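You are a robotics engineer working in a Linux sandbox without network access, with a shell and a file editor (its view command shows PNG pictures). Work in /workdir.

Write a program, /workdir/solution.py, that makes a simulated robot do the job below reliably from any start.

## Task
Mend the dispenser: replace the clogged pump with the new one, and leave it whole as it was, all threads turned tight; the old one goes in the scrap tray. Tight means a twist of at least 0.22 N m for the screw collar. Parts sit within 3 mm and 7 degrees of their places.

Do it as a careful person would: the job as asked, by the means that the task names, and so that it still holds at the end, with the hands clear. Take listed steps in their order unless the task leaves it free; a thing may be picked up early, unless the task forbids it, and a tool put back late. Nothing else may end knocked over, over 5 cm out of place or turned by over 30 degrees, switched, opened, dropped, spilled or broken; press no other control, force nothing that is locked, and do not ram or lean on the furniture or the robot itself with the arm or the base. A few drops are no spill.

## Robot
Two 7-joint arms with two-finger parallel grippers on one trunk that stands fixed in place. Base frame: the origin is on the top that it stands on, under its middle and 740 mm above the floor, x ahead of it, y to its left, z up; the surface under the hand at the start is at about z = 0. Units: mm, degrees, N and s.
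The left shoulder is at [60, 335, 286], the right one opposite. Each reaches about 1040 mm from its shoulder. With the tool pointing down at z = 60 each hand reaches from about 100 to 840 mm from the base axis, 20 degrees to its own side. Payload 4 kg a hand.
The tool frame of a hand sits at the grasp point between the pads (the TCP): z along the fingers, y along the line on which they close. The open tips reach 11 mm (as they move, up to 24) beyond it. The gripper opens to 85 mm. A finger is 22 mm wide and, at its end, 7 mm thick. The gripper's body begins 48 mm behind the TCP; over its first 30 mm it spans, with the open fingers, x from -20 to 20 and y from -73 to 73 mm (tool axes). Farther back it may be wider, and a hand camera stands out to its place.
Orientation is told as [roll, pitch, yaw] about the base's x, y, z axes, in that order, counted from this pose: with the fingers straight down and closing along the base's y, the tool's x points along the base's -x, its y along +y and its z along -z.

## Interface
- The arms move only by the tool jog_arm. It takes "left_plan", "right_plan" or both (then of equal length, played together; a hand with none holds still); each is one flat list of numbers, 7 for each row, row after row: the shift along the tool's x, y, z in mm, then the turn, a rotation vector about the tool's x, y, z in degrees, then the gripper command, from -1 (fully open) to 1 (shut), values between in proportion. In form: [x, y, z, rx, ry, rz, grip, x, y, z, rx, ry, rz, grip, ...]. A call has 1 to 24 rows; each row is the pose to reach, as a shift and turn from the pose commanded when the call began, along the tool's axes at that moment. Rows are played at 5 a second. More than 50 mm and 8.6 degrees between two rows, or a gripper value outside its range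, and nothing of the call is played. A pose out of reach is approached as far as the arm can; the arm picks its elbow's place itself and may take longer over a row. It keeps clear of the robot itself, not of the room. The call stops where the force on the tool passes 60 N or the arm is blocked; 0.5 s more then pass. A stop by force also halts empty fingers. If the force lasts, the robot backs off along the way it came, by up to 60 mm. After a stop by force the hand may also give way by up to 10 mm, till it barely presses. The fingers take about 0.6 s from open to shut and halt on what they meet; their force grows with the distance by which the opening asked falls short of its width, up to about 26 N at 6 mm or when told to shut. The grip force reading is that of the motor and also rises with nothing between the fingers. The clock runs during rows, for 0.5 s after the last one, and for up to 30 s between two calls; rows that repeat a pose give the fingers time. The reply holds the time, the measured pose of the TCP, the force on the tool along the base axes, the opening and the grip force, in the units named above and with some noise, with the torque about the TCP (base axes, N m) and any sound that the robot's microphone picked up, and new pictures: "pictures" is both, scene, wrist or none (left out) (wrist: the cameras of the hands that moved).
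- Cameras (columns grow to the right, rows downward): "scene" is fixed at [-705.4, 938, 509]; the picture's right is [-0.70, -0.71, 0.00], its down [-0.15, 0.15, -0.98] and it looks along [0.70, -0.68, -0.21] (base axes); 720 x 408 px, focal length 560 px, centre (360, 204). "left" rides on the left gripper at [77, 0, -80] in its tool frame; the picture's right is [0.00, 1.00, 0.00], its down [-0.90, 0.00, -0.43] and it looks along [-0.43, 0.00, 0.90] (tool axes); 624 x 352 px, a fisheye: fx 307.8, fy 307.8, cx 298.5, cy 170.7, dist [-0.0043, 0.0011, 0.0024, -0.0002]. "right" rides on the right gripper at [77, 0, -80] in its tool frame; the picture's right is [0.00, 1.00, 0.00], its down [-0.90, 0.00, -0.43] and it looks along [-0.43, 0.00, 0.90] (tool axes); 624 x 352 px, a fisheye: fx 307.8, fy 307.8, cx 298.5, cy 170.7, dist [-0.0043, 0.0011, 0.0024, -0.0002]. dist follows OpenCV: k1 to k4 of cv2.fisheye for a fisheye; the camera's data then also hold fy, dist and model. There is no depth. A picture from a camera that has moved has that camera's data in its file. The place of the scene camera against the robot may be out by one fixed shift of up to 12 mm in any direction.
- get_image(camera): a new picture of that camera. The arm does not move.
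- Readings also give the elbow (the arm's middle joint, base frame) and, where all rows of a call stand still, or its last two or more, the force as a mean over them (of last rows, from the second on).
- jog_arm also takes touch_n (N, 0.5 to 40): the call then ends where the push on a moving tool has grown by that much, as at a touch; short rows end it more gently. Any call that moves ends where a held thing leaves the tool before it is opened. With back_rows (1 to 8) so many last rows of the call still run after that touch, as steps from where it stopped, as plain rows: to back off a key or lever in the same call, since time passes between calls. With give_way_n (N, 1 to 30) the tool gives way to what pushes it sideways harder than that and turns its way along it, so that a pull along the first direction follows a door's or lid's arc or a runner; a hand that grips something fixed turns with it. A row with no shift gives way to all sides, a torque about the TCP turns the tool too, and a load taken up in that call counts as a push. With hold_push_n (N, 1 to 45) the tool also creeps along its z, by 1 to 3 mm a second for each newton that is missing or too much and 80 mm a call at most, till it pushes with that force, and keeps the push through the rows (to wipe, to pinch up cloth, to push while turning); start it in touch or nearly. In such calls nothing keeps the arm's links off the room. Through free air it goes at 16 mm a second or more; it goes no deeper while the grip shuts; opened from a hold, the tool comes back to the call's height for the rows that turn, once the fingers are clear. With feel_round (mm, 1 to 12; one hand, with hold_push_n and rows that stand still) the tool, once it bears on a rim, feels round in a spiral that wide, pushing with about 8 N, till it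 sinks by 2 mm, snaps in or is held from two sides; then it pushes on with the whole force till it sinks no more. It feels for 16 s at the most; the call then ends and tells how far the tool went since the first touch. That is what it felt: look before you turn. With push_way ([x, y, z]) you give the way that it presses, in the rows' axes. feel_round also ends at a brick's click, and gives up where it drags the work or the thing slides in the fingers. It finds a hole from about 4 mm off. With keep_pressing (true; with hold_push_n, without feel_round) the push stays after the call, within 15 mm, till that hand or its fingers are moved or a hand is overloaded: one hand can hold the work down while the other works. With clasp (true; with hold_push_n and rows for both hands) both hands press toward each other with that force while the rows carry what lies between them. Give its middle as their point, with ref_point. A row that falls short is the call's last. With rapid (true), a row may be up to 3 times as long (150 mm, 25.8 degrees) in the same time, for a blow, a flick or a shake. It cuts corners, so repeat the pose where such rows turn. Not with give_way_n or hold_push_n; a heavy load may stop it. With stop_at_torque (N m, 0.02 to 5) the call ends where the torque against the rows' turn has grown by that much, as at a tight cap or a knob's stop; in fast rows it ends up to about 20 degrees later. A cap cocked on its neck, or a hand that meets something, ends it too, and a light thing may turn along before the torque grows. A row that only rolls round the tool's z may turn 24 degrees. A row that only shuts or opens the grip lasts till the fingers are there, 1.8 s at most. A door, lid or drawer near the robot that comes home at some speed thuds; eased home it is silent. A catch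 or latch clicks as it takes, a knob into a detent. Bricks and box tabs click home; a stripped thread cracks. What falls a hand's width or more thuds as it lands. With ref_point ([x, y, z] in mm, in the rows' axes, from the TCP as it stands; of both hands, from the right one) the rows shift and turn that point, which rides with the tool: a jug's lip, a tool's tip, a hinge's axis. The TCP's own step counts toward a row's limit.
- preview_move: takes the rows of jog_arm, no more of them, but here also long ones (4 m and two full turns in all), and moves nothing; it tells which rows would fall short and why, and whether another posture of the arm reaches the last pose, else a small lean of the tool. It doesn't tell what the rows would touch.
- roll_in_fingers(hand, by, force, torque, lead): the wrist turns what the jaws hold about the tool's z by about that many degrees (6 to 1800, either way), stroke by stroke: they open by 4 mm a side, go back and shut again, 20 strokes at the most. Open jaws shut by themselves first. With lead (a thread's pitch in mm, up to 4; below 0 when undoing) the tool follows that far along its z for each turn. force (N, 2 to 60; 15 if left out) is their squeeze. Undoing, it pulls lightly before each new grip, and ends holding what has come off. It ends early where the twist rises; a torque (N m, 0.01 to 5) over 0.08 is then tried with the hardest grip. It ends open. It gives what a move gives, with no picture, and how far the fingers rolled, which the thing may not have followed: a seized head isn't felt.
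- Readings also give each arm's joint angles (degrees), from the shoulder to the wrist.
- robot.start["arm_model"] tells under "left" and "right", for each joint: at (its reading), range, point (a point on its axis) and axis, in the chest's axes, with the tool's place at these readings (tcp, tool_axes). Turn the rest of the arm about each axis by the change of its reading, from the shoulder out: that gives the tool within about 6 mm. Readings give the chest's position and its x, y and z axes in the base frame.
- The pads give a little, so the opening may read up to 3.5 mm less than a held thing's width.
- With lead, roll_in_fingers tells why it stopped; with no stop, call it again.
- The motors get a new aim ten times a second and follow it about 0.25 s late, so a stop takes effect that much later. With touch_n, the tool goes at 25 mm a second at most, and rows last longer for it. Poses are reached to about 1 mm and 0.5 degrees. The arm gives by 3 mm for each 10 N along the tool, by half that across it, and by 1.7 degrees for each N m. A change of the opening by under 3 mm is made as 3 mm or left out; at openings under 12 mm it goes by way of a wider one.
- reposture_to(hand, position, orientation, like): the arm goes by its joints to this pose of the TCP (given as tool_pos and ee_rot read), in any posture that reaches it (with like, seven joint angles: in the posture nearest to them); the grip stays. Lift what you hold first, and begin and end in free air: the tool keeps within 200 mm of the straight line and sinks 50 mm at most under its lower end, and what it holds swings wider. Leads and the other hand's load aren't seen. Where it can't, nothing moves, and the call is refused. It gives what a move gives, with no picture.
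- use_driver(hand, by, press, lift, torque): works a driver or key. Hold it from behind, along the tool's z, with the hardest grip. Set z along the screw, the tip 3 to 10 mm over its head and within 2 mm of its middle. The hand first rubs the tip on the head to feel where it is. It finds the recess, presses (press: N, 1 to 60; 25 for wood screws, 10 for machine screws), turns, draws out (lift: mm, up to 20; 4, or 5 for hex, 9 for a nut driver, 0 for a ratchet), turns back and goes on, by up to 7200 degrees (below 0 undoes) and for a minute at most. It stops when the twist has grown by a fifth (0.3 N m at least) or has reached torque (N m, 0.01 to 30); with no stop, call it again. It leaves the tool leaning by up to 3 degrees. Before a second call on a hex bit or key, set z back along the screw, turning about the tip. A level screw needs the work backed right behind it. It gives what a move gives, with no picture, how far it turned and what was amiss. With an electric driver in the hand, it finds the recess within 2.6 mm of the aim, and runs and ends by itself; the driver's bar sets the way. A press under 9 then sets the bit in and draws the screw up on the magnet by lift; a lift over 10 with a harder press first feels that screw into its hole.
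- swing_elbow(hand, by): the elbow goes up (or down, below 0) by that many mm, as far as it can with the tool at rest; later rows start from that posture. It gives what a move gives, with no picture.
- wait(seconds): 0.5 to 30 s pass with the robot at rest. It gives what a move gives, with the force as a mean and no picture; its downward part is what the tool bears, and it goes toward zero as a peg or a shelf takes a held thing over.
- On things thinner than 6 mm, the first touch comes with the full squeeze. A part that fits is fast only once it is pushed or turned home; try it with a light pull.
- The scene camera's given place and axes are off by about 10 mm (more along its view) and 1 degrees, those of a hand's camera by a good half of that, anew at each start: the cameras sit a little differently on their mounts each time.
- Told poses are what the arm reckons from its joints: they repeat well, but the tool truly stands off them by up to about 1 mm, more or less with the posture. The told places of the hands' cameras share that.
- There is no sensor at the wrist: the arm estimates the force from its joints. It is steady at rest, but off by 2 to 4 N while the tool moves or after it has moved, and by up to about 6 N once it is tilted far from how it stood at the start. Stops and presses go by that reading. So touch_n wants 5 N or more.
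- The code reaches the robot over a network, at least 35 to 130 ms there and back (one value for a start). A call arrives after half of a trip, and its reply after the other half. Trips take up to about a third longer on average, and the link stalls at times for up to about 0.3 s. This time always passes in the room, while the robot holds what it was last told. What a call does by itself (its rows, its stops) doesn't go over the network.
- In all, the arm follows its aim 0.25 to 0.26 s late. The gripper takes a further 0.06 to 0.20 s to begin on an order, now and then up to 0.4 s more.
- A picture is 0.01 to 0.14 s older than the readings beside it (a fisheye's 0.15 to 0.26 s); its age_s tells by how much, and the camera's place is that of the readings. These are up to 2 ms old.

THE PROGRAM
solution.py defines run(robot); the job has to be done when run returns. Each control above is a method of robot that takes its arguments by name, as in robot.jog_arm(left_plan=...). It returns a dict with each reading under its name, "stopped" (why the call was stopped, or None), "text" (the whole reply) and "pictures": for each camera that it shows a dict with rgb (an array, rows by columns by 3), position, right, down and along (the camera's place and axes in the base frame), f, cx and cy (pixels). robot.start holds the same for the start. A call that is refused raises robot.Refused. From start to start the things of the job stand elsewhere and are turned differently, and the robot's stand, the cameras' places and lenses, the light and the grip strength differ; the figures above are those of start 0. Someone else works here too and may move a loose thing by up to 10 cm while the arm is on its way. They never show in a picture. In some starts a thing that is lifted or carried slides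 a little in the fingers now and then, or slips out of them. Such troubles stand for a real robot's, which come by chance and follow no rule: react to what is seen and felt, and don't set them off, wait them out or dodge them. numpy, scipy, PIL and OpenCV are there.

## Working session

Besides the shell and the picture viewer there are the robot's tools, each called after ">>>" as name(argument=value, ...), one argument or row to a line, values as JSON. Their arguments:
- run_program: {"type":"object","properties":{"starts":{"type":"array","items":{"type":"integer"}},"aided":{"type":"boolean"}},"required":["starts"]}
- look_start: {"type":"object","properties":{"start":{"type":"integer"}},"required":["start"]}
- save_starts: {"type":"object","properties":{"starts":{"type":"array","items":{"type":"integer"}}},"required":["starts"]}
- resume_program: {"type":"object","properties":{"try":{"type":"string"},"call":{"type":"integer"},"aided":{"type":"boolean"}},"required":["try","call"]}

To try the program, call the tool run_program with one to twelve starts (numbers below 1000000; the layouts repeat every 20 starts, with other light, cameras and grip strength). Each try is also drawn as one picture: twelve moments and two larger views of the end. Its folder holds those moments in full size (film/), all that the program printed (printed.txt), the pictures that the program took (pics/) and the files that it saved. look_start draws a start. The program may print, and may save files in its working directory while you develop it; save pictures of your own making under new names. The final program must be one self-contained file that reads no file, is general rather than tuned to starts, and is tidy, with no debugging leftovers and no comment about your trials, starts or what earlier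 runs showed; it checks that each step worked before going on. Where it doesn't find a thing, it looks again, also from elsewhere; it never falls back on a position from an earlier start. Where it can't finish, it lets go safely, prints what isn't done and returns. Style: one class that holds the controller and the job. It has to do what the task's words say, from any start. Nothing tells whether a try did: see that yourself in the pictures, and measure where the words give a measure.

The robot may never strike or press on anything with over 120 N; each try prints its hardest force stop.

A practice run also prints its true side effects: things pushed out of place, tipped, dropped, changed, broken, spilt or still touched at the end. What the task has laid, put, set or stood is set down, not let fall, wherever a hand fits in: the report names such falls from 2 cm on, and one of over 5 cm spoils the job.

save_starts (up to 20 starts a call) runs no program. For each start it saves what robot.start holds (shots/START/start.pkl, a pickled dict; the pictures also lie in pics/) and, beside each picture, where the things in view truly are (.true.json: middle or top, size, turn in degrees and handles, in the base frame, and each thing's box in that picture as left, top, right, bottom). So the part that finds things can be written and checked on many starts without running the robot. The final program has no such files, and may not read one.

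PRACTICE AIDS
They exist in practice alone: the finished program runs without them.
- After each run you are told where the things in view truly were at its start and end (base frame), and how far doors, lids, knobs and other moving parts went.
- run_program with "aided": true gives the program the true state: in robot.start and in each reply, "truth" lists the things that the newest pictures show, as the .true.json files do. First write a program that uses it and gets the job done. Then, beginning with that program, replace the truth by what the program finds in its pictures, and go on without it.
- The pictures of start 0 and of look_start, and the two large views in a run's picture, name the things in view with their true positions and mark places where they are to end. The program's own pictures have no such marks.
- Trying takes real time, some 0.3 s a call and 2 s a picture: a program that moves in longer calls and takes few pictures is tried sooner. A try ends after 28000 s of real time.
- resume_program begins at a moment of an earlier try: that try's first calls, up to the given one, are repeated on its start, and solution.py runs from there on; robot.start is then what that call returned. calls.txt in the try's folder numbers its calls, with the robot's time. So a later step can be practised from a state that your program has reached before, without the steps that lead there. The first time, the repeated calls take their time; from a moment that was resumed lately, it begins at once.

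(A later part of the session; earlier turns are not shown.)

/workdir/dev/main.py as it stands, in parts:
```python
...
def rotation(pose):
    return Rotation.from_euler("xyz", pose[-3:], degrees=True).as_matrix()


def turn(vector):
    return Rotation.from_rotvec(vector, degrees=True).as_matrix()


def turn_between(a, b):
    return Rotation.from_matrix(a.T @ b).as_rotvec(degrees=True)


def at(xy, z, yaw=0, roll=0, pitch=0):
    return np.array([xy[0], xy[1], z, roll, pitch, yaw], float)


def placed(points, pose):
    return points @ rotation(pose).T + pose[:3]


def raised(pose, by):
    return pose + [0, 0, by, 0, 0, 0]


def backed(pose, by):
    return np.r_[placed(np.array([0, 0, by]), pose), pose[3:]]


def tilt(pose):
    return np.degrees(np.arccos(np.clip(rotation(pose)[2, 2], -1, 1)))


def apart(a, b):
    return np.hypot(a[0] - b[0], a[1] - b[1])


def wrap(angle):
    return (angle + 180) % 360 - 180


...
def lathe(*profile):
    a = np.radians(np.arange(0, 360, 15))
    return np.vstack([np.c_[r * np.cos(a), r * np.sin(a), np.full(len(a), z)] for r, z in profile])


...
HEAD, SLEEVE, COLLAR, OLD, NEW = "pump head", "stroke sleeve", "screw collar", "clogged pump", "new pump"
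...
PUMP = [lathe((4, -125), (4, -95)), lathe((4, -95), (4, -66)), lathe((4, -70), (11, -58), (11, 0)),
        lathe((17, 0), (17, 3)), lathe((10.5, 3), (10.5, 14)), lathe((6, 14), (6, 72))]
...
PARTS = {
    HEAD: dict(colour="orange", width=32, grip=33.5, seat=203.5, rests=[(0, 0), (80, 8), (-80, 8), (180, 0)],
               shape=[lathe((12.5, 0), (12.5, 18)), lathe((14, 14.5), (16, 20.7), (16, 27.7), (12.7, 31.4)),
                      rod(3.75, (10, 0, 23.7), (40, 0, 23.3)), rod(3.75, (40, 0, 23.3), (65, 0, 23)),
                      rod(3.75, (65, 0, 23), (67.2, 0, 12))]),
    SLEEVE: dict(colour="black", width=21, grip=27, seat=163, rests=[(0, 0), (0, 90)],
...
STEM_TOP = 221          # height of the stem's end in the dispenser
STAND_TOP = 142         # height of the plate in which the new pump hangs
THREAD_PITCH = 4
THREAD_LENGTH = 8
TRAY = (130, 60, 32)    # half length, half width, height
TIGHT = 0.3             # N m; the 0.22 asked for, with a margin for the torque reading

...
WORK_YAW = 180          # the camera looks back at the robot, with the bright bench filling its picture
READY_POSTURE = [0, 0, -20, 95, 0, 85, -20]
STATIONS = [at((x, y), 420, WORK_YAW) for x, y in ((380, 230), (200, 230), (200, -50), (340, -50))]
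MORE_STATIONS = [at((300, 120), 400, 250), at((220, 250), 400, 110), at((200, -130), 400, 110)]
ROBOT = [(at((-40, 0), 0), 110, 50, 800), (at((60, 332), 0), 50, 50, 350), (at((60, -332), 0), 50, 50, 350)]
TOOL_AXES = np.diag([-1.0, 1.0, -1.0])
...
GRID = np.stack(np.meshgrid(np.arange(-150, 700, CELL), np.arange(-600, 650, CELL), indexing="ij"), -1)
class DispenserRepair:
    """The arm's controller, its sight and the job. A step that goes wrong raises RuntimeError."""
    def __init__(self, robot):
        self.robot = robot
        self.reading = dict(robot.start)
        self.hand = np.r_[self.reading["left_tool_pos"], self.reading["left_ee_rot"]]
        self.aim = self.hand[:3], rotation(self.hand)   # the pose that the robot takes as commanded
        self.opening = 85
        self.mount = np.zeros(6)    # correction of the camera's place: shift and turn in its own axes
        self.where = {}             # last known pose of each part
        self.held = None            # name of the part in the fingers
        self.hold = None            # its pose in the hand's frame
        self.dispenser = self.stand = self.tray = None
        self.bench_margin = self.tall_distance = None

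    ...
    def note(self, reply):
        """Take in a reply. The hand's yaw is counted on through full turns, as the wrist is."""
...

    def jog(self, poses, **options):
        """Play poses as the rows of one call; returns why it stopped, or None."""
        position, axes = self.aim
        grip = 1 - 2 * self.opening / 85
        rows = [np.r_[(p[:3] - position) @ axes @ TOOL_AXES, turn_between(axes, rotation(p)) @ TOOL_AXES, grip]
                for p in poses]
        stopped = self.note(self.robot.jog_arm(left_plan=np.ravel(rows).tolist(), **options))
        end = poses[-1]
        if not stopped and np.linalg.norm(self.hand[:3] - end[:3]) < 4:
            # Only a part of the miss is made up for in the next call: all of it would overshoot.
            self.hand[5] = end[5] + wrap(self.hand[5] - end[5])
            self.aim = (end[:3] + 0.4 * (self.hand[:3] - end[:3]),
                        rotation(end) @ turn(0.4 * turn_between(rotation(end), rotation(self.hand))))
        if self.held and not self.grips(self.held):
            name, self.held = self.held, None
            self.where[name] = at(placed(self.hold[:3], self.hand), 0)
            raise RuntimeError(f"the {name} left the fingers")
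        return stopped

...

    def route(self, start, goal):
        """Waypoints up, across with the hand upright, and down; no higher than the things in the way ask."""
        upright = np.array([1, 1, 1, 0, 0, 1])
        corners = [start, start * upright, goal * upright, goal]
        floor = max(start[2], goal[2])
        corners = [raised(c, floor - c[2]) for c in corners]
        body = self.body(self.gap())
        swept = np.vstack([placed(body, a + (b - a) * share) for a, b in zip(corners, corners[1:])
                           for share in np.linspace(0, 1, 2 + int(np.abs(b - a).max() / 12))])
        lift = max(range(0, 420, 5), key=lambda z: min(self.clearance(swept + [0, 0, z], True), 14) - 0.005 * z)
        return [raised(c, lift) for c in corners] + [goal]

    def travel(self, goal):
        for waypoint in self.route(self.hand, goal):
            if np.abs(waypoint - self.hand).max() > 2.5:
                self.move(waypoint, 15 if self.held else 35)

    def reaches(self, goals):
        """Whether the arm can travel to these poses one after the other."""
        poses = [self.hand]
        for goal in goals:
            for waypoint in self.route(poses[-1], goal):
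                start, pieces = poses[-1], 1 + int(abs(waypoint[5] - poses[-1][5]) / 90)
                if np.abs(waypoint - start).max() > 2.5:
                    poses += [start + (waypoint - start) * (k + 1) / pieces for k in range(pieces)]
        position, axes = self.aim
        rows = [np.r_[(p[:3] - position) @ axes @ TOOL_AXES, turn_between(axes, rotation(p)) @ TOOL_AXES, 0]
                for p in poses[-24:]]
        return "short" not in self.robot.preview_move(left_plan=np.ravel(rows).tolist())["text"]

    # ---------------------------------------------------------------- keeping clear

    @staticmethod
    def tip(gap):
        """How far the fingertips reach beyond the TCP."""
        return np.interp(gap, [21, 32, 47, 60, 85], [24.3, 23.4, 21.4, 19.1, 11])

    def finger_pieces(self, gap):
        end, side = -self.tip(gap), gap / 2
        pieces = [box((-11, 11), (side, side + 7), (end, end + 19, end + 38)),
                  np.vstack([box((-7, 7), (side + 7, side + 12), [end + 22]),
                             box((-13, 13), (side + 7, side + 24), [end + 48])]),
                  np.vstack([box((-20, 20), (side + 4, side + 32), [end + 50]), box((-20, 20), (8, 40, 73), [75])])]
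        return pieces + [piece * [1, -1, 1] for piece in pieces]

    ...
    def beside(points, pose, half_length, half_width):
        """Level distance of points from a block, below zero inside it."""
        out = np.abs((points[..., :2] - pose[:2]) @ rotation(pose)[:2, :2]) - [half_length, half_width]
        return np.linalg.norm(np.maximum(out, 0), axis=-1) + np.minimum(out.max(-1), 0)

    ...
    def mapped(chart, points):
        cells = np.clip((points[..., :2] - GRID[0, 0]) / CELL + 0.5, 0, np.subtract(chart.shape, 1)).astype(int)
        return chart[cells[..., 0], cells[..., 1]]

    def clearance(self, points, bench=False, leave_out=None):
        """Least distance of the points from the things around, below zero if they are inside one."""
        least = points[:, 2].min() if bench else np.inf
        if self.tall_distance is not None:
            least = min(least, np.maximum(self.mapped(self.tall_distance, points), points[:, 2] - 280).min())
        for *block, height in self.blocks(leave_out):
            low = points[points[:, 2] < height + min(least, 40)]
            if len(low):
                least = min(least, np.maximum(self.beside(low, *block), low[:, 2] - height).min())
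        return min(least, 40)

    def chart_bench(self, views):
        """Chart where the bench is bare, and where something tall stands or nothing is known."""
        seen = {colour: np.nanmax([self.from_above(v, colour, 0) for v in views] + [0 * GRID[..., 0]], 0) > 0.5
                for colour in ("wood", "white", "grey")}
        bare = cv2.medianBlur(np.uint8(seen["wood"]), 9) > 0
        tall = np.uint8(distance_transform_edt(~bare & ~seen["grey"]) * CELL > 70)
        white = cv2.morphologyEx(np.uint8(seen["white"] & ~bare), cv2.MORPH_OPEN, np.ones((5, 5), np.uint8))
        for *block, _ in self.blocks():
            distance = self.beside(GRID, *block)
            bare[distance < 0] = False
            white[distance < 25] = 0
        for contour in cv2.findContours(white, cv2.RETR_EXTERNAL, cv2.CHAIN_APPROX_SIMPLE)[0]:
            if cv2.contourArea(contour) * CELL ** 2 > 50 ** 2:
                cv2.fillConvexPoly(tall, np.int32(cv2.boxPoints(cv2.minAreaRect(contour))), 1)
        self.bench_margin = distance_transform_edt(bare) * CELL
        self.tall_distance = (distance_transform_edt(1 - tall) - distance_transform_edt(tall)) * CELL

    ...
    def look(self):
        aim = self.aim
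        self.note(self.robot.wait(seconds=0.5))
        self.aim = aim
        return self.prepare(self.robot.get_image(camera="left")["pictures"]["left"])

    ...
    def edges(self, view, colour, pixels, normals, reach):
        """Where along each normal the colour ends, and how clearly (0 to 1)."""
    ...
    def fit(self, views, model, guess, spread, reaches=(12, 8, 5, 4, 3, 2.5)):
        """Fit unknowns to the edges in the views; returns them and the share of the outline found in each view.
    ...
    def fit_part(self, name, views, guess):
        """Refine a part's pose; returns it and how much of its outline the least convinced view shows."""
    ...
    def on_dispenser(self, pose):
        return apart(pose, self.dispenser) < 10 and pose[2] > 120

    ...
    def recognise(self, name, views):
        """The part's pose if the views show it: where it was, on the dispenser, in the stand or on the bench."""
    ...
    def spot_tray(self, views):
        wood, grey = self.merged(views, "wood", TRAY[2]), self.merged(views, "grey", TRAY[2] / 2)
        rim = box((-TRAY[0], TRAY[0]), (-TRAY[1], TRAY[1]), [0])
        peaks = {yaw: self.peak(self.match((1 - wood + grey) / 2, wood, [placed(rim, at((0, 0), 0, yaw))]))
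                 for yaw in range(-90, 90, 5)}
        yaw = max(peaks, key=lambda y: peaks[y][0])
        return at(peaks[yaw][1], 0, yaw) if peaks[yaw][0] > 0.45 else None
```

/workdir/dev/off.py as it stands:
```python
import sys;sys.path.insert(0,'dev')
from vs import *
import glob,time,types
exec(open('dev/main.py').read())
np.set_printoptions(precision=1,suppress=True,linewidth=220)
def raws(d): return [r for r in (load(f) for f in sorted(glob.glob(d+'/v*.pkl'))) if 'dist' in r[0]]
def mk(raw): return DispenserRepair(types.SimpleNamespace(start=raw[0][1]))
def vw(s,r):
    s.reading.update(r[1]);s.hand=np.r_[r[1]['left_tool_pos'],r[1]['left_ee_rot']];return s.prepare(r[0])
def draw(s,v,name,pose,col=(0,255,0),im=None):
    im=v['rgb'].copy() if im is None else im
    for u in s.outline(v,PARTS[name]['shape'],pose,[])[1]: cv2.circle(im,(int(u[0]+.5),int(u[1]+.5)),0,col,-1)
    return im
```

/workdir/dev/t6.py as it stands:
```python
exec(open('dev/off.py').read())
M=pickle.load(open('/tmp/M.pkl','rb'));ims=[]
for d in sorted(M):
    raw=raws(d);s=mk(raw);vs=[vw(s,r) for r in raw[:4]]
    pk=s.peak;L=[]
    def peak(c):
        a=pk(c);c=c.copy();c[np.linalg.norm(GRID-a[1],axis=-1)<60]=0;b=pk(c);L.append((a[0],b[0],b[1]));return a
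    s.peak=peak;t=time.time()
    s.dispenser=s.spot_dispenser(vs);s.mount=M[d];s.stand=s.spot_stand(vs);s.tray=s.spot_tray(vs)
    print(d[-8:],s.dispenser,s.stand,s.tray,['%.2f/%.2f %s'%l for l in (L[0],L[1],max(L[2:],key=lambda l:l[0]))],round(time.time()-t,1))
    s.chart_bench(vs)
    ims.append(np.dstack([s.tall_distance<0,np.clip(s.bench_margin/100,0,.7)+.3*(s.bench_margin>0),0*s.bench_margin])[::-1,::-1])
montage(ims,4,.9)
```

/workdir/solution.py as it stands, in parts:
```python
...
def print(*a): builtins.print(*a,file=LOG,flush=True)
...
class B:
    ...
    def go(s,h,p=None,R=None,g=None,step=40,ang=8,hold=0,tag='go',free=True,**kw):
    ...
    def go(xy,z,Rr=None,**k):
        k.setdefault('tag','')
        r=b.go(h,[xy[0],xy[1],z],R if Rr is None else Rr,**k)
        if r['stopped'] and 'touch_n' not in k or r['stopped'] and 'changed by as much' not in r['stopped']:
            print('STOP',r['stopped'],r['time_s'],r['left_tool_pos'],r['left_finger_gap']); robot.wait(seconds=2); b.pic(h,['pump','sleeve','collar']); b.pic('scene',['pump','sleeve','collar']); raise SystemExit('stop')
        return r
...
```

View /tmp/s.png

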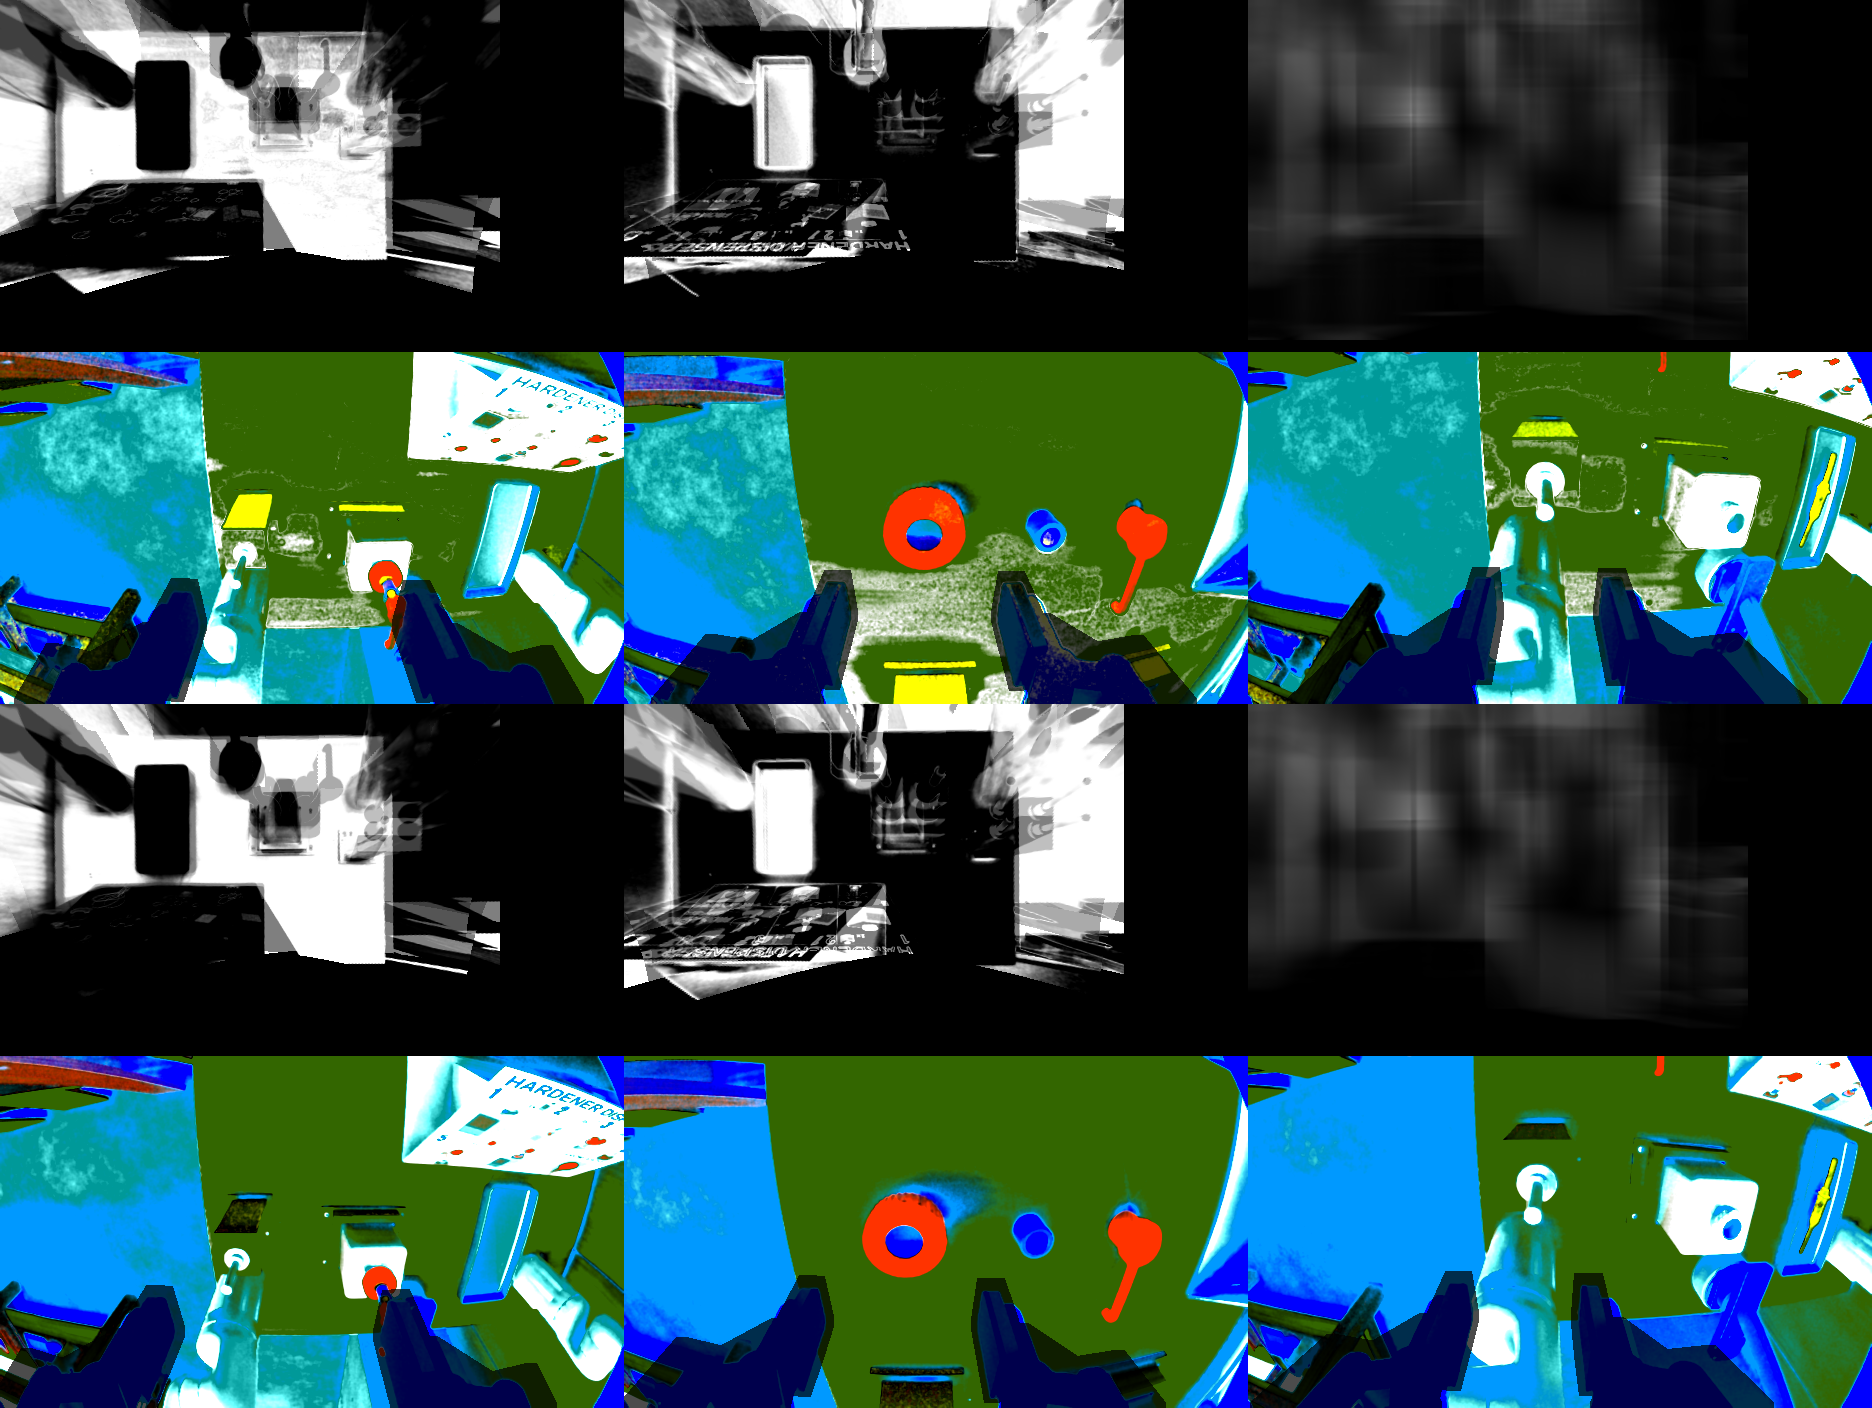

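```bash
cd /workdir; python3 - <<'E'
s=open('dev/main.py').read()
s=s.replace("TRAY = (130, 60, 32) ","TRAY = (137, 67, 32) ")
s=s.replace("((380, 230), (200, 230)","((390, 180), (200, 230)")
a=s.index('    def jog(self');b=s.index('    def route(self')
s=s[:a]+'''    def rows(self, poses):
        position, axes = self.aim
        grip = 1 - 2 * self.opening / 85
        return np.ravel([np.r_[(p[:3] - position) @ axes @ TOOL_AXES, turn_between(axes, rotation(p)) @ TOOL_AXES, grip]
                         for p in poses]).tolist()

    def jog(self, poses, **options):
        """Play poses as the rows of one call; returns why it stopped, or None."""
        gap = self.gap()
        stopped = self.note(self.robot.jog_arm(left_plan=self.rows(poses), **options))
        end = poses[-1]
        if not stopped and self.has_reached(end, 4):
            self.hand[5] = end[5] + wrap(self.hand[5] - end[5])
            self.aim = end[:3], rotation(end)
        if self.held and self.gap() < max(3, gap - 8):
            self.lose()
        return stopped

    def stay(self, count=2, **options):
        """A call whose rows stand still, so that only the fingers or the options act."""
        aim = self.aim
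        row = [0, 0, 0, 0, 0, 0, 1 - 2 * self.opening / 85]
        if not self.note(self.robot.jog_arm(left_plan=row * count, **options)) and not options:
            self.aim = aim

    def slide(self, goal, step, swing=7, **options):
        """Go straight towards goal, by step mm and swing degrees a row; returns why it stopped, or None."""
        way = goal - self.hand
        count = int(np.ceil(max(np.linalg.norm(way[:3]) / step, np.linalg.norm(way[3:]) / swing, 1)))
        poses = [self.hand + way * (k + 1) / count for k in range(count)]
        for first in range(0, count, 24):
            stopped = self.jog(poses[first:first + 24], **options)
            if stopped:
                return stopped
        return None

    def touch(self, goal, step=1.3, force=5):
        """Go gently towards goal; True if the hand met something on the way."""
        return bool(self.slide(goal, step, touch_n=force))

    def move(self, goal, step=35):
        """A move through free air, which has to arrive."""
        stopped = self.slide(goal, step)
        if stopped or not self.has_reached(goal, 7):
            raise RuntimeError(f"the hand did not reach {np.round(goal[:3])}: {stopped or 'out of reach'}")
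        # The next call makes up for a part of the miss; all of it would overshoot.
        position, axes = self.aim
        self.aim = (position + 0.4 * (self.hand[:3] - position),
                    axes @ turn(0.4 * turn_between(axes, rotation(self.hand))))

    def settle(self, goal):
        for _ in range(3):
            if apart(self.hand, goal) < 0.3:
                break
            self.move(goal, 10)

    def has_reached(self, goal, tolerance):
        misses = goal[:3] - self.hand[:3], turn_between(rotation(goal), rotation(self.hand))
        return np.linalg.norm(misses, axis=1).max() < tolerance

    def fingers(self, opening):
        if opening != self.opening:
            self.opening = opening
            self.stay()

    def gap(self):
        return self.reading["left_finger_gap"]

    def twist(self):
        return self.reading["left_ft_torque"][2]

'''+s[b:]
a=s.index('        position, axes = self.aim\n        rows = [np.r_[(p[:3] - position) @ axes @ TOOL_AXES, turn_between(axes, rotation(p)) @ TOOL_AXES, 0]');b=s.index('    # ---------------------------------------------------------------- keeping clear')
s=s[:a]+'''        return "short" not in self.robot.preview_move(left_plan=self.rows(poses[-24:]))["text"]

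    def choose(self, options):
        """Of (cost, hand pose, ...) options, the cheapest that the arm can reach."""
        refused = []
        for option in sorted(options, key=lambda o: o[0]):
            goal = option[1]
            if len(refused) < 20 and not any(np.abs((goal - r) / [60, 60, 60, 12, 12, 12]).max() < 1 for r in refused):
                if self.reaches(goal):
                    return option[1:]
                refused.append(goal)
        raise RuntimeError("the hand has no way to get there")

'''+s[b:]
a=s.index('    def reaches(self');b=s.index('        return "short" not in')
s=s[:a]+'''    def reaches(self, goal):
        poses = [self.hand]
        for waypoint in self.route(self.hand, goal):
            start, pieces = poses[-1], 1 + int(np.abs(waypoint - poses[-1])[3:].max() / 60)
            poses += [start + (waypoint - start) * (k + 1) / pieces for k in range(pieces)]
'''+s[b:]
s=s.replace('self.rows(poses[-24:])','self.rows(poses[1:])')
a=s.index('    def clearance(self');b=s.index('    def chart_bench')
s=s[:a]+'''    def clearance(self, points, blocks):
        """Least distance of the points from the things around, up to 40; below zero if they are inside one."""
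        least = min(40, np.maximum(self.mapped(self.tall_distance, points), points[:, 2] - TALL).min())
        for *block, height in blocks:
            low = points[points[:, 2] < height + least]
            if len(low):
                least = min(least, np.maximum(self.beside(low, *block), low[:, 2] - height).min())
        return least

    def lift_needed(self, points, margin=14):
        """How far the points have to rise to clear the bench and all that stands on it."""
        floor = np.where(self.mapped(self.tall_distance, points) < margin, TALL, 0)
        for *block, height in self.blocks():
            floor = np.maximum(floor, height * (self.beside(points, *block) < margin))
        return max(0, (floor + margin - points[:, 2]).max())

    def roomy(self, options, gap, leave_out=None):
        """Those (cost, hand pose, ...) options in which the hand fits, costing more the tighter they are."""
        body, blocks = self.body(gap), self.blocks(leave_out)
        rooms = [self.clearance(placed(body, option[1]), blocks) for option in options]
        return [(cost + (40 - room) ** 2 / 12, *rest) for (cost, *rest), room in zip(options, rooms) if room > -6]

'''+s[b:]
s=s.replace('''        lift = max(range(0, 420, 5), key=lambda z: min(self.clearance(swept + [0, 0, z], True), 14) - 0.005 * z)
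''','''        lift = self.lift_needed(swept)
''')
s=s.replace("self.bench_margin = self.tall_distance = None","self.bench_margin = np.zeros(GRID.shape[:2])            # distance from all that isn't bare bench\n        self.tall_distance = np.full(GRID.shape[:2], np.inf)    # distance from tall or unseen things")
s=s.replace("ROBOT = [(at((-40, 0), 0), 110, 50, 800), (at((60, 332), 0), 50, 50, 350), (at((60, -332), 0), 50, 50, 350)]",
"ROBOT = [(at((0, 0), 0), 70, 50, 150), (at((-50, 0), 0), 80, 35, 350),\n         (at((60, 332), 0), 47, 47, 340), (at((60, -332), 0), 47, 47, 340)]")
s=s.replace("TIGHT = 0.3 ","TALL = 275              # height taken for anything else that stands on the bench\nTIGHT = 0.3 ")
s=s.replace("READY_POSTURE =","SIDE_YAW = 220          # a level hand comes from the side of its own shoulder\nYAWS = range(-30, 391, 10)\nREADY_POSTURE =")
s+='''
    # ---------------------------------------------------------------- finding

    def look_from(self, station):
        self.travel(station)
        return self.look()

    def look_over(self, name, close):
        """Look at where the part is thought to be, from the first or from the second, closer viewpoint."""
        pose = self.where[name]
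        points = placed(np.vstack(PARTS[name]["shape"]), pose)
        top = points[:, 2].max()
        if pose[2] > 120:
            xy, z, wish = pose, max(top, STEM_TOP) + 36, WORK_YAW + (-30 if close else 50)
        elif name in (OLD, NEW):
            xy, z, wish = points.mean(0), top + (130 if close else 260), WORK_YAW + (60 if close else 0)
        else:
            xy, z, wish = pose, top + (50 if close else 160), WORK_YAW
        self.fingers(max(self.opening, 60))
        options = []
        for yaw in range(wish - 120, wish + 121, 30):
            lift = self.lift_needed(placed(self.body(self.gap()), at(xy, z, yaw)))
            options.append((lift + abs(yaw - wish) / 3, at(xy, z + lift, yaw)))
        return self.look_from(*self.choose(options))

    def find(self, name):
        """Find a part in two views: where it was last seen, else from all over the bench. Returns its pose."""
        for station in [None, None, *STATIONS, *MORE_STATIONS, None]:
            views = [self.look_over(name, False) if station is None else self.look_from(station)]
            pose = self.recognise(name, views)
            if pose is None:
                continue
            self.where[name] = pose
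            views.append(self.look_over(name, True))
            pose = self.recognise(name, views)
            if pose is not None:
                self.where[name], self.last_view = pose, views[-1]
                return pose
        raise RuntimeError(f"the {name} is nowhere to be seen")

    def search(self, spot, views, what):
        """Apply a spotter to the views, adding views from elsewhere until it finds its thing."""
        for station in [None, *MORE_STATIONS]:
            if station is not None:
                views.append(self.look_from(station))
            found = spot(views)
            if found is not None:
                return found
        raise RuntimeError(f"the {what} is nowhere to be seen")

    def measure_dispenser(self, rough, far_views):
        """Find the dispenser's axis, the heading of its nozzle and the camera's true place all in one."""
        def model(x):
            axis = at(x, 0)
            head = at(x, x[4], x[2], 0, x[3])
            collar = raised(axis, PARTS[COLLAR]["seat"])
            stem = [placed(lathe((10.5, 156), (10.5, 183)), axis), placed(lathe((6, 183), (6, STEM_TOP)), axis)]
            head_solids = [placed(piece, head) for piece in PARTS[HEAD]["shape"]]
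            return x[5:], [(PARTS[COLLAR]["shape"], "orange", collar, stem + head_solids),
                           (PARTS[HEAD]["shape"], "orange", head, [placed(PARTS[COLLAR]["shape"][0], collar)])]

        views = [self.look_from(at(rough, 290, WORK_YAW + yaw)) for yaw in (-80, 0, 80)] + far_views
        guess = [*rough[:2], rough[5], 1, PARTS[HEAD]["seat"], *np.zeros(6)]
        spread = [15, 15, 15, 2, 1, 6, 6, 6, 0.6, 0.6, 0.6]
        x, shown = self.fit(views, model, guess, spread, (30, 22, 16, 10, 6, 4, 3, 2.5, 2.5))
        if shown[:3].min() < 0.7:
            self.mount = np.zeros(6)
            raise RuntimeError("the dispenser's outline doesn't match")
        self.mount = x[5:]
        return at(x, 0, x[2])

    # ---------------------------------------------------------------- handling

    def lose(self):
        """The held part has slipped out: it is first looked for below the hand."""
        name, self.held = self.held, None
        below = at(placed(self.hold[:3], self.hand), 0)
        if apart(below, self.dispenser) < 25:
            below = at(self.dispenser, PARTS[name]["seat"], self.dispenser[5])
        elif name == NEW and apart(below, self.stand) < 25:
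            below = raised(self.stand, STAND_TOP)
        self.where[name] = below
        raise RuntimeError(f"the {name} slipped out of the fingers")

    def carried(self, hand):
        """Pose of the held part for a pose of the hand."""
        angles = Rotation.from_matrix(rotation(hand) @ rotation(self.hold)).as_euler("xyz", degrees=True)
        return np.r_[placed(self.hold[:3], hand), angles]

    def carrying(self, target, point=(0, 0, 0)):
        """Hand pose, at the target's angles, that brings a point of the held part to the target's place."""
        return np.r_[2 * target[:3] - placed(placed(np.array(point), self.hold), target), target[3:]]

    def grasps(self, name):
        """Ways to take the part as it lies: (cost, hand pose, width, roll and pitch that would set it upright)."""
        pose, part = self.where[name], PARTS[name]
        width = part["width"]
        axis = rotation(pose)[:, 2]
        heading = np.degrees(np.arctan2(axis[1], axis[0]))

        def pinch(point, depth, width, yaw, roll=0, pitch=0, release=None, cost=0):
            centre = placed(np.array(point), pose)
            goal = backed(at(centre, centre[2], yaw, roll, pitch), self.tip(width) - depth)
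            tips = np.vstack(self.finger_pieces(width) + self.finger_pieces(width + 16))
            goal = raised(goal, max(0, 1.5 - placed(tips, goal)[:, 2].min()))
            return cost + abs(yaw - WORK_YAW) / 8, goal, width, release

        def every_half_turn(yaw):
            return [(yaw + 180 * k, (-1) ** k) for k in range(-2, 4) if YAWS[0] <= yaw + 180 * k <= YAWS[-1]]

        if tilt(pose) < 20:
            if name == OLD:
                return [pinch((0, 0, 46), 10, width, yaw, 0, -85, cost=abs(yaw - SIDE_YAW) / 2) for yaw in YAWS]
            yaws = [(yaw, 0) for yaw in YAWS]
            if name == HEAD:
                yaws = [(yaw + skew, abs(skew) / 2 + 10 * (1 - way)) for yaw, way in every_half_turn(pose[5])
                        for skew in (0, -15, 15, -30, 30)]
            return [(cost + abs(yaw - WORK_YAW) / 4, at(pose, pose[2] + part["grip"], yaw), width, None)
                    for yaw, cost in yaws]
        if name in (OLD, NEW):
            return [pinch((0, 0, 40), 10, width, yaw, cost=15 * (1 - way)) for yaw, way in every_half_turn(heading)]
        if name == HEAD:
            senses = (-1, 1) if tilt(pose) > 160 else (-np.sign(wrap(pose[3])),)
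            return [pinch((33, 0, 23.3), 5, 7.5, yaw, -lean * sense * way, 0, (55 * sense * way, 0), 12 - lean)
                    for yaw, way in every_half_turn(pose[5]) for sense in senses for lean in (0, 12)]
        yaws = YAWS if tilt(pose) > 160 else [yaw for yaw, way in every_half_turn(heading) if way < 0 or name == SLEEVE]
        return [pinch((0, 0, 9.5), 5, width, yaw, 0, -lean, (0, 62), 2 * (26 - lean)) for yaw in yaws for lean in (8, 26)]

    def pick(self, name):
        """Take a part that has just been found. One that has been moved meanwhile is found again, and one
        that has fallen over is first stood up."""
        for _ in range(8):
            grasps = self.grasps(name)
            opening = grasps[0][2] + (16 if grasps[0][3] else 22)
            goal, width, upright = self.choose(self.roomy(grasps, opening, name))
            self.fingers(opening)
            self.travel(backed(goal, 60 if tilt(goal) > 45 else 35))
            if not self.reach_round(name, goal):
                self.move(backed(self.hand, 50), 15)
            elif not self.close_on(name, width):
                self.fingers(opening)
                self.move(backed(self.hand, 50), 15)
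            elif upright:
                self.set_aside(*upright)
            else:
                return
            self.find(name)
        raise RuntimeError(f"the {name} could not be taken")

    def reach_round(self, name, goal):
        """Bring the open fingers round the part; False if it isn't there or something is in the way."""
        before = self.where[name]
        if self.touch(goal, 5, 7) and not self.has_reached(goal, 4):
            return False
        if before[2] > 120:
            return True
        pose, shown = self.fit_part(name, [self.last_view, self.look()], before)
        if shown < 0.45 or apart(pose, before) > 6:
            return False
        self.where[name] = pose
        goal = goal + np.r_[(pose - before)[:2], 0, 0, 0, 0]
        if apart(self.hand, goal) > 1:
            self.touch(goal)
        return True

    def close_on(self, name, width):
        self.fingers(0)
        if not -4.5 < self.gap() - width < 3:
            return False
        pose = self.where[name]
        self.held = name
        self.hold = np.r_[(pose[:3] - self.hand[:3]) @ rotation(self.hand),
                          Rotation.from_matrix(rotation(self.hand).T @ rotation(pose)).as_euler("xyz", degrees=True)]
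        if width == PARTS[name]["width"]:
            self.hold[1] = 0    # the pads centre what they close on
        return True

    def release(self):
        self.where[self.held], self.held = self.carried(self.hand), None
        self.fingers(round(self.gap()) + 18)
        self.move(backed(self.hand, 50), 15)

    def resting(self, target, floor=0):
        """Hand pose that lays the held part on a floor, its middle at the target's place."""
        points = np.vstack(PARTS[self.held]["shape"])
        goal = self.carrying(target, (0, 0, (points[:, 2].min() + points[:, 2].max()) / 2))
        return raised(goal, floor - placed(placed(points, self.hold), goal)[:, 2].min())

    def lay_down(self, goal, slack):
        """Lower the held part until it bears and let go; False if it bore more than slack too high."""
        self.travel(raised(goal, 35))
        if not self.touch(raised(goal, 8), 4) and not self.touch(raised(goal, -slack - 6)):
            return False
        if self.hand[2] > goal[2] + slack:
            return False
        self.release()
        return True

    def set_aside(self, roll=0, pitch=0):
        """Set the held part down on a free spot of the bench, well away from its edges."""
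        spots = GRID[::6, ::6].reshape(-1, 2)
        spots = spots[self.mapped(self.bench_margin, spots) > 40]
        taken = [pose for name, pose in self.where.items() if name != self.held]
        yaws = YAWS[::2] if roll or pitch else (WORK_YAW, WORK_YAW + 90)
        for _ in range(3):
            costs = [(0.2 * apart(xy, self.dispenser) - min(self.mapped(self.bench_margin, xy), 90), xy)
                     for xy in spots if all(apart(xy, other) > 72 for other in taken)]
            costs = sorted(costs, key=lambda c: c[0])[:120]
            goals = [self.resting(at((0, 0), 0, yaw, roll, pitch)) for yaw in yaws]
            options = [(cost + abs(goal[5] - WORK_YAW) / 6, goal + at(xy, 0)) for cost, xy in costs for goal in goals]
            goal, = self.choose(self.roomy(options, self.gap() + 18))
            if self.lay_down(goal, 9):
                return
            taken.append(goal)
        raise RuntimeError(f"there is no free spot for the {self.held}")

    def hang(self, seat):
        """Lower the held pump into a hole until its flange bears, and let go."""
        axis = rotation(self.hold)[:, 2]
        if axis[2] > 0.9:
            goal = self.carrying(at(seat, seat[2], WORK_YAW))
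        else:
            pitch = np.clip(-np.degrees(np.arctan2(axis[0], axis[2])), -88, 88)
            options = [(abs(wrap(yaw - SIDE_YAW - 180 * (pitch > 0))) / 2, self.carrying(at(seat, seat[2], yaw, 0, pitch)))
                       for yaw in YAWS]
            goal, = self.choose(options)
        across = rotation(goal)[:, 1]
        along = np.cross(across, [0, 0, 1])
        self.travel(raised(goal, 140))
        # A pump that has swivelled in the fingers meets the rim: its tip is then tried a little aside.
        for a, b in ((0, 0), (9, 0), (-9, 0), (0, 8), (0, -8), (18, 0), (-18, 0)):
            aside = goal + at(a * along + b * across, 0)
            self.move(raised(aside, 140), 15)
            self.settle(raised(aside, 140))
            if not self.touch(raised(aside, 85), 4, 6):
                break
            self.move(raised(aside, 140), 15)
        else:
            raise RuntimeError("the pump's tube doesn't find the hole")
        for force in (6, 10, 15):
            if not self.touch(raised(goal, 10), 4, force):
                break
        self.touch(raised(goal, -8))
        if self.hand[2] > goal[2] + 15:
            raise RuntimeError("the pump doesn't go down")
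        self.release()

    def lay_hand_on_collar(self):
        """Open fingers round the collar, as deep as the stem lets the palm come; returns that pose."""
        palm = at(self.where[COLLAR], STEM_TOP - 48, WORK_YAW)
        self.fingers(58)
        self.travel(raised(palm, 25))
        self.settle(raised(palm, 25))
        if not self.touch(raised(palm, -5)) or abs(self.hand[2] - palm[2]) > 3:
            raise RuntimeError("the pump's stem isn't at its height")
        return at(palm, self.hand[2], WORK_YAW)

    def unscrew(self):
        """Turn the collar off its thread and leave it lying loose on the neck."""
        palm = self.lay_hand_on_collar()
        for _ in range(3):
            reply = self.robot.roll_in_fingers(hand="left", by=-1080, force=25, lead=-THREAD_PITCH)
            self.note(reply)
            self.opening = 0 if self.gap() < 49 else round(self.gap())
            if "come off" in reply["text"]:
                break
        else:
            raise RuntimeError("the collar doesn't come off")
        self.touch(at(palm, palm[2] - 2, self.hand[5]), 1)
        self.fingers(58)
        self.move(raised(self.hand, 15), 10)
        self.where[COLLAR] = at(palm, PARTS[COLLAR]["seat"] + THREAD_LENGTH)

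    def nip_up(self, grip):
        """Turn the collar on in small steps; returns the twist that it bore just before the fingers let go."""
        self.move(grip)
        self.fingers(0)
        slack = self.twist()
        for step in range(1, 15):
            self.jog([grip - [0, 0, 0, 0, 0, 1.5 * step]])
            if self.twist() - slack > 1.4 * TIGHT:
                break
        loaded = self.twist()
        self.fingers(58)
        return loaded - self.twist()

    # ---------------------------------------------------------------- the job

    def survey(self):
        self.robot.swing_elbow(hand="right", by=150)
        self.fingers(85)
        self.move(np.r_[min(self.hand[0], 280), self.hand[1], max(self.hand[2], 440), self.hand[3:]])
        self.note(self.robot.reposture_to(hand="left", position=[280, 230, 440], orientation=[0, 0, WORK_YAW],
                                          like=READY_POSTURE))
        self.hand[5] = WORK_YAW + wrap(self.hand[5] - WORK_YAW)
        views = [self.look_from(station) for station in STATIONS]
        dispenser = self.measure_dispenser(self.search(self.spot_dispenser, views, "dispenser"), views[1:3])
        self.stand = self.search(self.spot_stand, views, NEW)
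        self.tray = self.search(self.spot_tray, views, "scrap tray")
        self.dispenser = dispenser
        self.where = {name: raised(dispenser, part["seat"]) for name, part in PARTS.items()}
        self.where[NEW] = raised(self.stand, STAND_TOP)
        self.chart_bench(views)

    def take_off(self, name):
        if not self.held:
            if not self.on_dispenser(self.find(name)):
                return
            if name == COLLAR:
                self.unscrew()
            self.pick(name)
            if self.touch(raised(self.hand, 12), 3, 8):
                self.touch(raised(self.hand, -12))
                self.release()
                raise RuntimeError(f"the {name} doesn't lift off")
        self.set_aside()

    def in_tray(self, pose):
        points = placed(np.vstack(PUMP), pose)
        return self.beside(points, self.tray, *TRAY[:2]).max() < 0 and pose[2] < TRAY[2]

    def scrap_old_pump(self):
        if not self.held:
            if self.in_tray(self.find(OLD)):
                return
            self.pick(OLD)
        for _ in range(3):
            goals = [self.resting(at(self.tray, 0, self.tray[5] + 180 * k), 4) for k in range(3)]
            hovers = [(-goal[0] / 4, raised(goal, 45), goal) for goal in goals]
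            _, goal = self.choose(self.roomy(hovers, 30))
            tray = self.spot_tray([self.look_from(raised(goal, 260))])
            if tray is None or (apart(tray, self.tray) < 12 and abs(tray[5] - self.tray[5]) < 8):
                break
            self.tray = tray
        if not self.lay_down(goal, 18) or not self.in_tray(self.find(OLD)):
            raise RuntimeError("the clogged pump doesn't lie in the tray")

    def insert_new_pump(self):
        if not self.held:
            if self.on_dispenser(self.find(NEW)):
                return
            self.pick(NEW)
        self.hang(raised(self.dispenser, PARTS[NEW]["seat"]))
        if not self.seated(NEW):
            raise RuntimeError("the new pump doesn't sit in the neck")

    def seated(self, name):
        pose = self.find(name)
        turned = abs(wrap(pose[5] - self.dispenser[5])) if name == HEAD else 0
        return self.on_dispenser(pose) and abs(pose[2] - PARTS[name]["seat"]) < 2.5 and turned < 2.5

    def put_on_stem(self, name, height):
        """Pass the part over the stem and guide it down to this height."""
        if not self.held:
            self.pick(name)
        yaw = WORK_YAW
        if name == HEAD:
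            yaw = 120 + wrap(self.dispenser[5] - self.hold[5] - 120)
        goal = self.carrying(at(self.where[NEW], height, yaw))
        rim = STEM_TOP - height
        if not self.on_dispenser(self.carried(self.hand)) or self.hand[2] > goal[2] + rim - 5:
            self.travel(raised(goal, rim + 14))
            self.move(raised(goal, rim + 7), 5)
            self.settle(raised(goal, rim + 7))
            if self.touch(raised(goal, rim - 8)):
                for feel in ({}, dict(feel_round=4)):
                    if self.hand[2] > goal[2] + rim - 6:
                        self.stay(5, hold_push_n=8, **feel)
                goal = at(self.hand, goal[2], yaw)
        for force in (6, 10):
            if self.hand[2] > goal[2] + 12:
                self.touch(raised(goal, 10), 3, force)
        if self.hand[2] > goal[2] + 14:
            self.set_aside()
            raise RuntimeError(f"the {name} doesn't go onto the stem")
        self.touch(raised(goal, -6), force=5 if name == COLLAR else 7)
        self.release()

    def screw_on_collar(self):
        if self.held or not self.on_dispenser(self.find(COLLAR)) or self.where[COLLAR][2] > 155:
            self.put_on_stem(COLLAR, PARTS[COLLAR]["seat"] + THREAD_LENGTH)
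            if not self.on_dispenser(self.find(COLLAR)):
                raise RuntimeError("the collar isn't on the neck")
        grip = raised(self.lay_hand_on_collar(), 0.4)
        for _ in range(20):
            self.move(raised(grip, 0.6))
            self.fingers(0)
            stiff = self.gap() > 42 and self.slide(grip - [0, 0, 0, 0, 0, 118], 1, 5, stop_at_torque=TIGHT)
            self.fingers(58)
            if stiff and self.nip_up(grip) > TIGHT:
                break
        else:
            raise RuntimeError("the collar doesn't come tight")
        if not self.seated(COLLAR):
            self.unscrew()
            raise RuntimeError("the collar binds before it is down")

    def refit(self, name):
        if not self.held:
            if not self.on_dispenser(self.where[name]):
                self.find(NEW)
            if self.seated(name):
                return
        self.put_on_stem(name, PARTS[name]["seat"])
        if not self.seated(name):
            raise RuntimeError(f"the {name} doesn't sit as it did")

    def attempt(self, step, *arguments):
        """Each step looks at how things stand, so one that went wrong is simply begun again."""
        for tries_left in reversed(range(5)):
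            try:
                return step(*arguments)
            except (RuntimeError, self.robot.Refused) as trouble:
                if not tries_left:
                    raise
                print(f"Trying again: {trouble}.")
                if not self.held:
                    self.fingers(max(self.opening, min(85, round(self.gap()) + 18)))

    def withdraw(self):
        """Put down what is still held and take the hand clear."""
        if self.held == NEW:
            self.hang(raised(self.stand, STAND_TOP))
        elif self.held:
            self.set_aside()
        self.travel(STATIONS[1])

    def run(self):
        steps = [("find the dispenser, the new pump and the scrap tray", self.survey),
                 ("take off the pump head", self.take_off, HEAD),
                 ("take off the stroke sleeve", self.take_off, SLEEVE),
                 ("take off the screw collar", self.take_off, COLLAR),
                 ("lay the clogged pump in the scrap tray", self.scrap_old_pump),
                 ("put in the new pump", self.insert_new_pump),
                 ("screw the collar tight", self.screw_on_collar),
                 ("put the stroke sleeve back", self.refit, SLEEVE),
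                 ("put the pump head back", self.refit, HEAD)]
        try:
            while steps:
                self.attempt(*steps[0][1:])
                steps.pop(0)
            print("The dispenser is mended.")
        except (RuntimeError, self.robot.Refused) as trouble:
            print(f"Stopped: {trouble}. Not done: {'; '.join(step[0] for step in steps)}.")
        try:
            self.withdraw()
        except (RuntimeError, self.robot.Refused) as trouble:
            print(f"The hand could not withdraw: {trouble}.")


def run(robot):
    DispenserRepair(robot).run()
'''
s=s.replace("        self.dispenser = self.stand = self.tray = None\n","        self.last_view = None\n        self.dispenser = self.stand = self.tray = None\n")
open('dev/main.py','w').write(s)
E
cat > dev/wrap.py <<'E'


# ======================= dev wrapper
import pickle, time, traceback
np.set_printoptions(precision=1,suppress=True,linewidth=200)
LOG=open('log.txt','w')
def log(*a): print(*a,file=LOG,flush=True)
class Spy:
    def __init__(s,r): s.r=r; s.start=r.start; s.Refused=r.Refused; s.n=0; s.k=0; s.last={k:v for k,v in r.start.items() if k!='pictures'}
    def __getattr__(s,name):
        def f(**kw):
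            s.n+=1
            if s.n>BUDGET: raise SystemExit('call budget')
            try: r=getattr(s.r,name)(**kw)
            except s.Refused as e: log('   REFUSED',name,e); raise
            if name=='get_image':
                s.k+=1; pickle.dump((r['pictures'][kw['camera']],s.last,r.get('truth')),open(f'v{s.k:03d}.pkl','wb')); log(f'   #{s.n} pic v{s.k:03d}',[(t['name'],t['centre'],t['yaw'],t['tilt']) for t in r.get('truth',[]) if t['name'] in PARTS] or ''); return r
            if name=='preview_move': log(f'   #{s.n} preview',r['text'][:400].replace('\n',' / ')); return r
            s.last={**s.last,**{k:v for k,v in r.items() if k!='pictures'}}
            if name=='wait': return r
            ex=[l for l in r['text'].split('\n') if not l.startswith(('time_s','left_','right_','chest','head pan','left joints allow','right joints allow','pictures','stopped in'))]
            log(f'   #{s.n}',r['time_s'],name[:5],{k:v for k,v in kw.items() if k not in('left_plan','hand')} or '',r['left_tool_pos'],r['left_ee_rot'],'F',r['left_wrist_force'],'Tz',r['left_ft_torque'][2],'gap',r['left_finger_gap'],r['left_grip_force'],'q',[int(q) for q in r['left_joint angles']],(r['stopped'] or '')[11:90],ex or '')
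            return r
        return f
def traced(name):
    f=getattr(DispenserRepair,name)
    def g(self,*a,**k):
        show=[x for x in a if isinstance(x,(str,np.ndarray,float,int))]
        if name in STEP:
            log('==',name,show,'call',self.robot.n,'t',self.reading['time_s'])
            pickle.dump({k:v for k,v in vars(self).items() if k not in('robot','reading','last_view')},open(f'state{self.robot.n}.pkl','wb'))
        t=time.process_time()
        try: r=f(self,*a,**k)
        except RuntimeError as e:
            if name in STEP: log('!!',name,e)
            raise
        if name not in STEP: log(' -',name,show,'->',r,*(['hold',self.hold] if name=='close_on' else ['mount',self.mount] if name=='measure_dispenser' else []),'cpu %.1f'%(time.process_time()-t))
        return r
    setattr(DispenserRepair,name,g)
STEP=['survey','take_off','scrap_old_pump','insert_new_pump','screw_on_collar','refit','withdraw']
for n in STEP+['fit_part','recognise','find','choose','close_on','nip_up','measure_dispenser','spot_dispenser','spot_stand','spot_tray','lay_down','seated','reach_round']: traced(n)
BUDGET=900
def run(robot):
    try: main(Spy(robot))
    except SystemExit as e: print(e)
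    except Exception: print(traceback.format_exc()[-900:])
def main(robot): DispenserRepair(robot).run()
E
cat > dev/mk.sh <<'E'
cd /workdir; cat dev/main.py dev/wrap.py "$@" > solution.py; python3 -m py_compile solution.py
E
sh dev/mk.sh; python3 dev/t6.py
```

```text
_start11 [157.5 100.    0.    0.    0.  180. ] [192.5 305.    0.    0.    0.    0. ] [ 142.5 -197.5    0.     0.     0.     0. ] ['0.39/0.01 [ 422.5 -267.5]', '0.90/0.42 [  50. -285.]', '0.79/0.50 [  82.5 -195. ]'] 1.2
_start12 [150.  112.5   0.    0.    0.  176. ] [195. 305.   0.   0.   0.   0.] [ 142.5 -195.     0.     0.     0.     0. ] ['0.37/0.03 [ 410. -245.]', '0.85/0.42 [  52.5 -282.5]', '0.66/0.46 [  82.5 -195. ]'] 1.1
_start13 [155.  102.5   0.    0.    0.  174. ] [195. 305.   0.   0.   0.   0.] [ 135. -200.    0.    0.    0.    0.] ['0.34/0.02 [ 420.  -242.5]', '0.79/0.54 [422.5 -20. ]', '0.78/0.48 [  75.  -197.5]'] 1.1
_start14 [150. 105.   0.   0.   0. 172.] [192.5 305.    0.    0.    0.    0. ] [ 142.5 -190.     0.     0.     0.     0. ] ['0.32/0.02 [ 405.  -252.5]', '0.89/0.43 [  52.5 -280. ]', '0.74/0.50 [  82.5 -195. ]'] 1.1
_start15 [157.5 105.    0.    0.    0.  178. ] [195. 305.   0.   0.   0.   0.] [ 140.  -202.5    0.     0.     0.     0. ] ['0.36/0.01 [ 417.5 -252.5]', '0.75/0.43 [ -30. -455.]', '0.83/0.54 [  80.  -202.5]'] 1.1
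_start18 [160.  102.5   0.    0.    0.  168. ] [195. 305.   0.   0.   0.   0.] [ 137.5 -190.     0.     0.     0.     0. ] ['0.30/0.02 [ 417.5 -240. ]', '0.77/0.42 [  52.5 -280. ]', '0.79/0.51 [  77.5 -190. ]'] 1.0
_start19 [145. 105.   0.   0.   0. 180.] [192.5 305.    0.    0.    0.    0. ] [ 137.5 -202.5    0.     0.     0.     0. ] ['0.23/0.01 [ 410.  -257.5]', '0.63/0.48 [420. -25.]', '0.82/0.54 [  77.5 -202.5]'] 1.2
3_start6 [150.  102.5   0.    0.    0.  178. ] [192.5 305.    0.    0.    0.    0. ] [ 142.5 -197.5    0.     0.     0.     0. ] ['0.41/0.02 [ 412.5 -247.5]', '0.87/0.44 [  50.  -282.5]', '0.75/0.51 [  82.5 -197.5]'] 1.1
3_start7 [157.5 107.5   0.    0.    0.  178. ] [195. 305.   0.   0.   0.   0.] [ 140. -200.    0.    0.    0.    0.] ['0.35/0.02 [ 417.5 -245. ]', '0.84/0.42 [  52.5 -280. ]', '0.82/0.53 [  80. -200.]'] 1.1
3_start8 [150. 105.   0.   0.   0. 176.] [195. 305.   0.   0.   0.   0.] [ 140.  -192.5    0.     0.     0.     0. ] ['0.43/0.02 [ 407.5 -252.5]', '0.70/0.42 [  52.5 -280. ]', '0.75/0.49 [  80.  -192.5]'] 1.1
3_start9 [147.5 107.5   0.    0.    0.  180. ] [195. 305.   0.   0.   0.   0.] [ 135. -200.    0.    0.    0.    0.] ['0.27/0.01 [ 410. -250.]', '0.52/0.50 [ 442.5 -132.5]', '0.78/0.50 [  75. -200.]'] 1.2
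```

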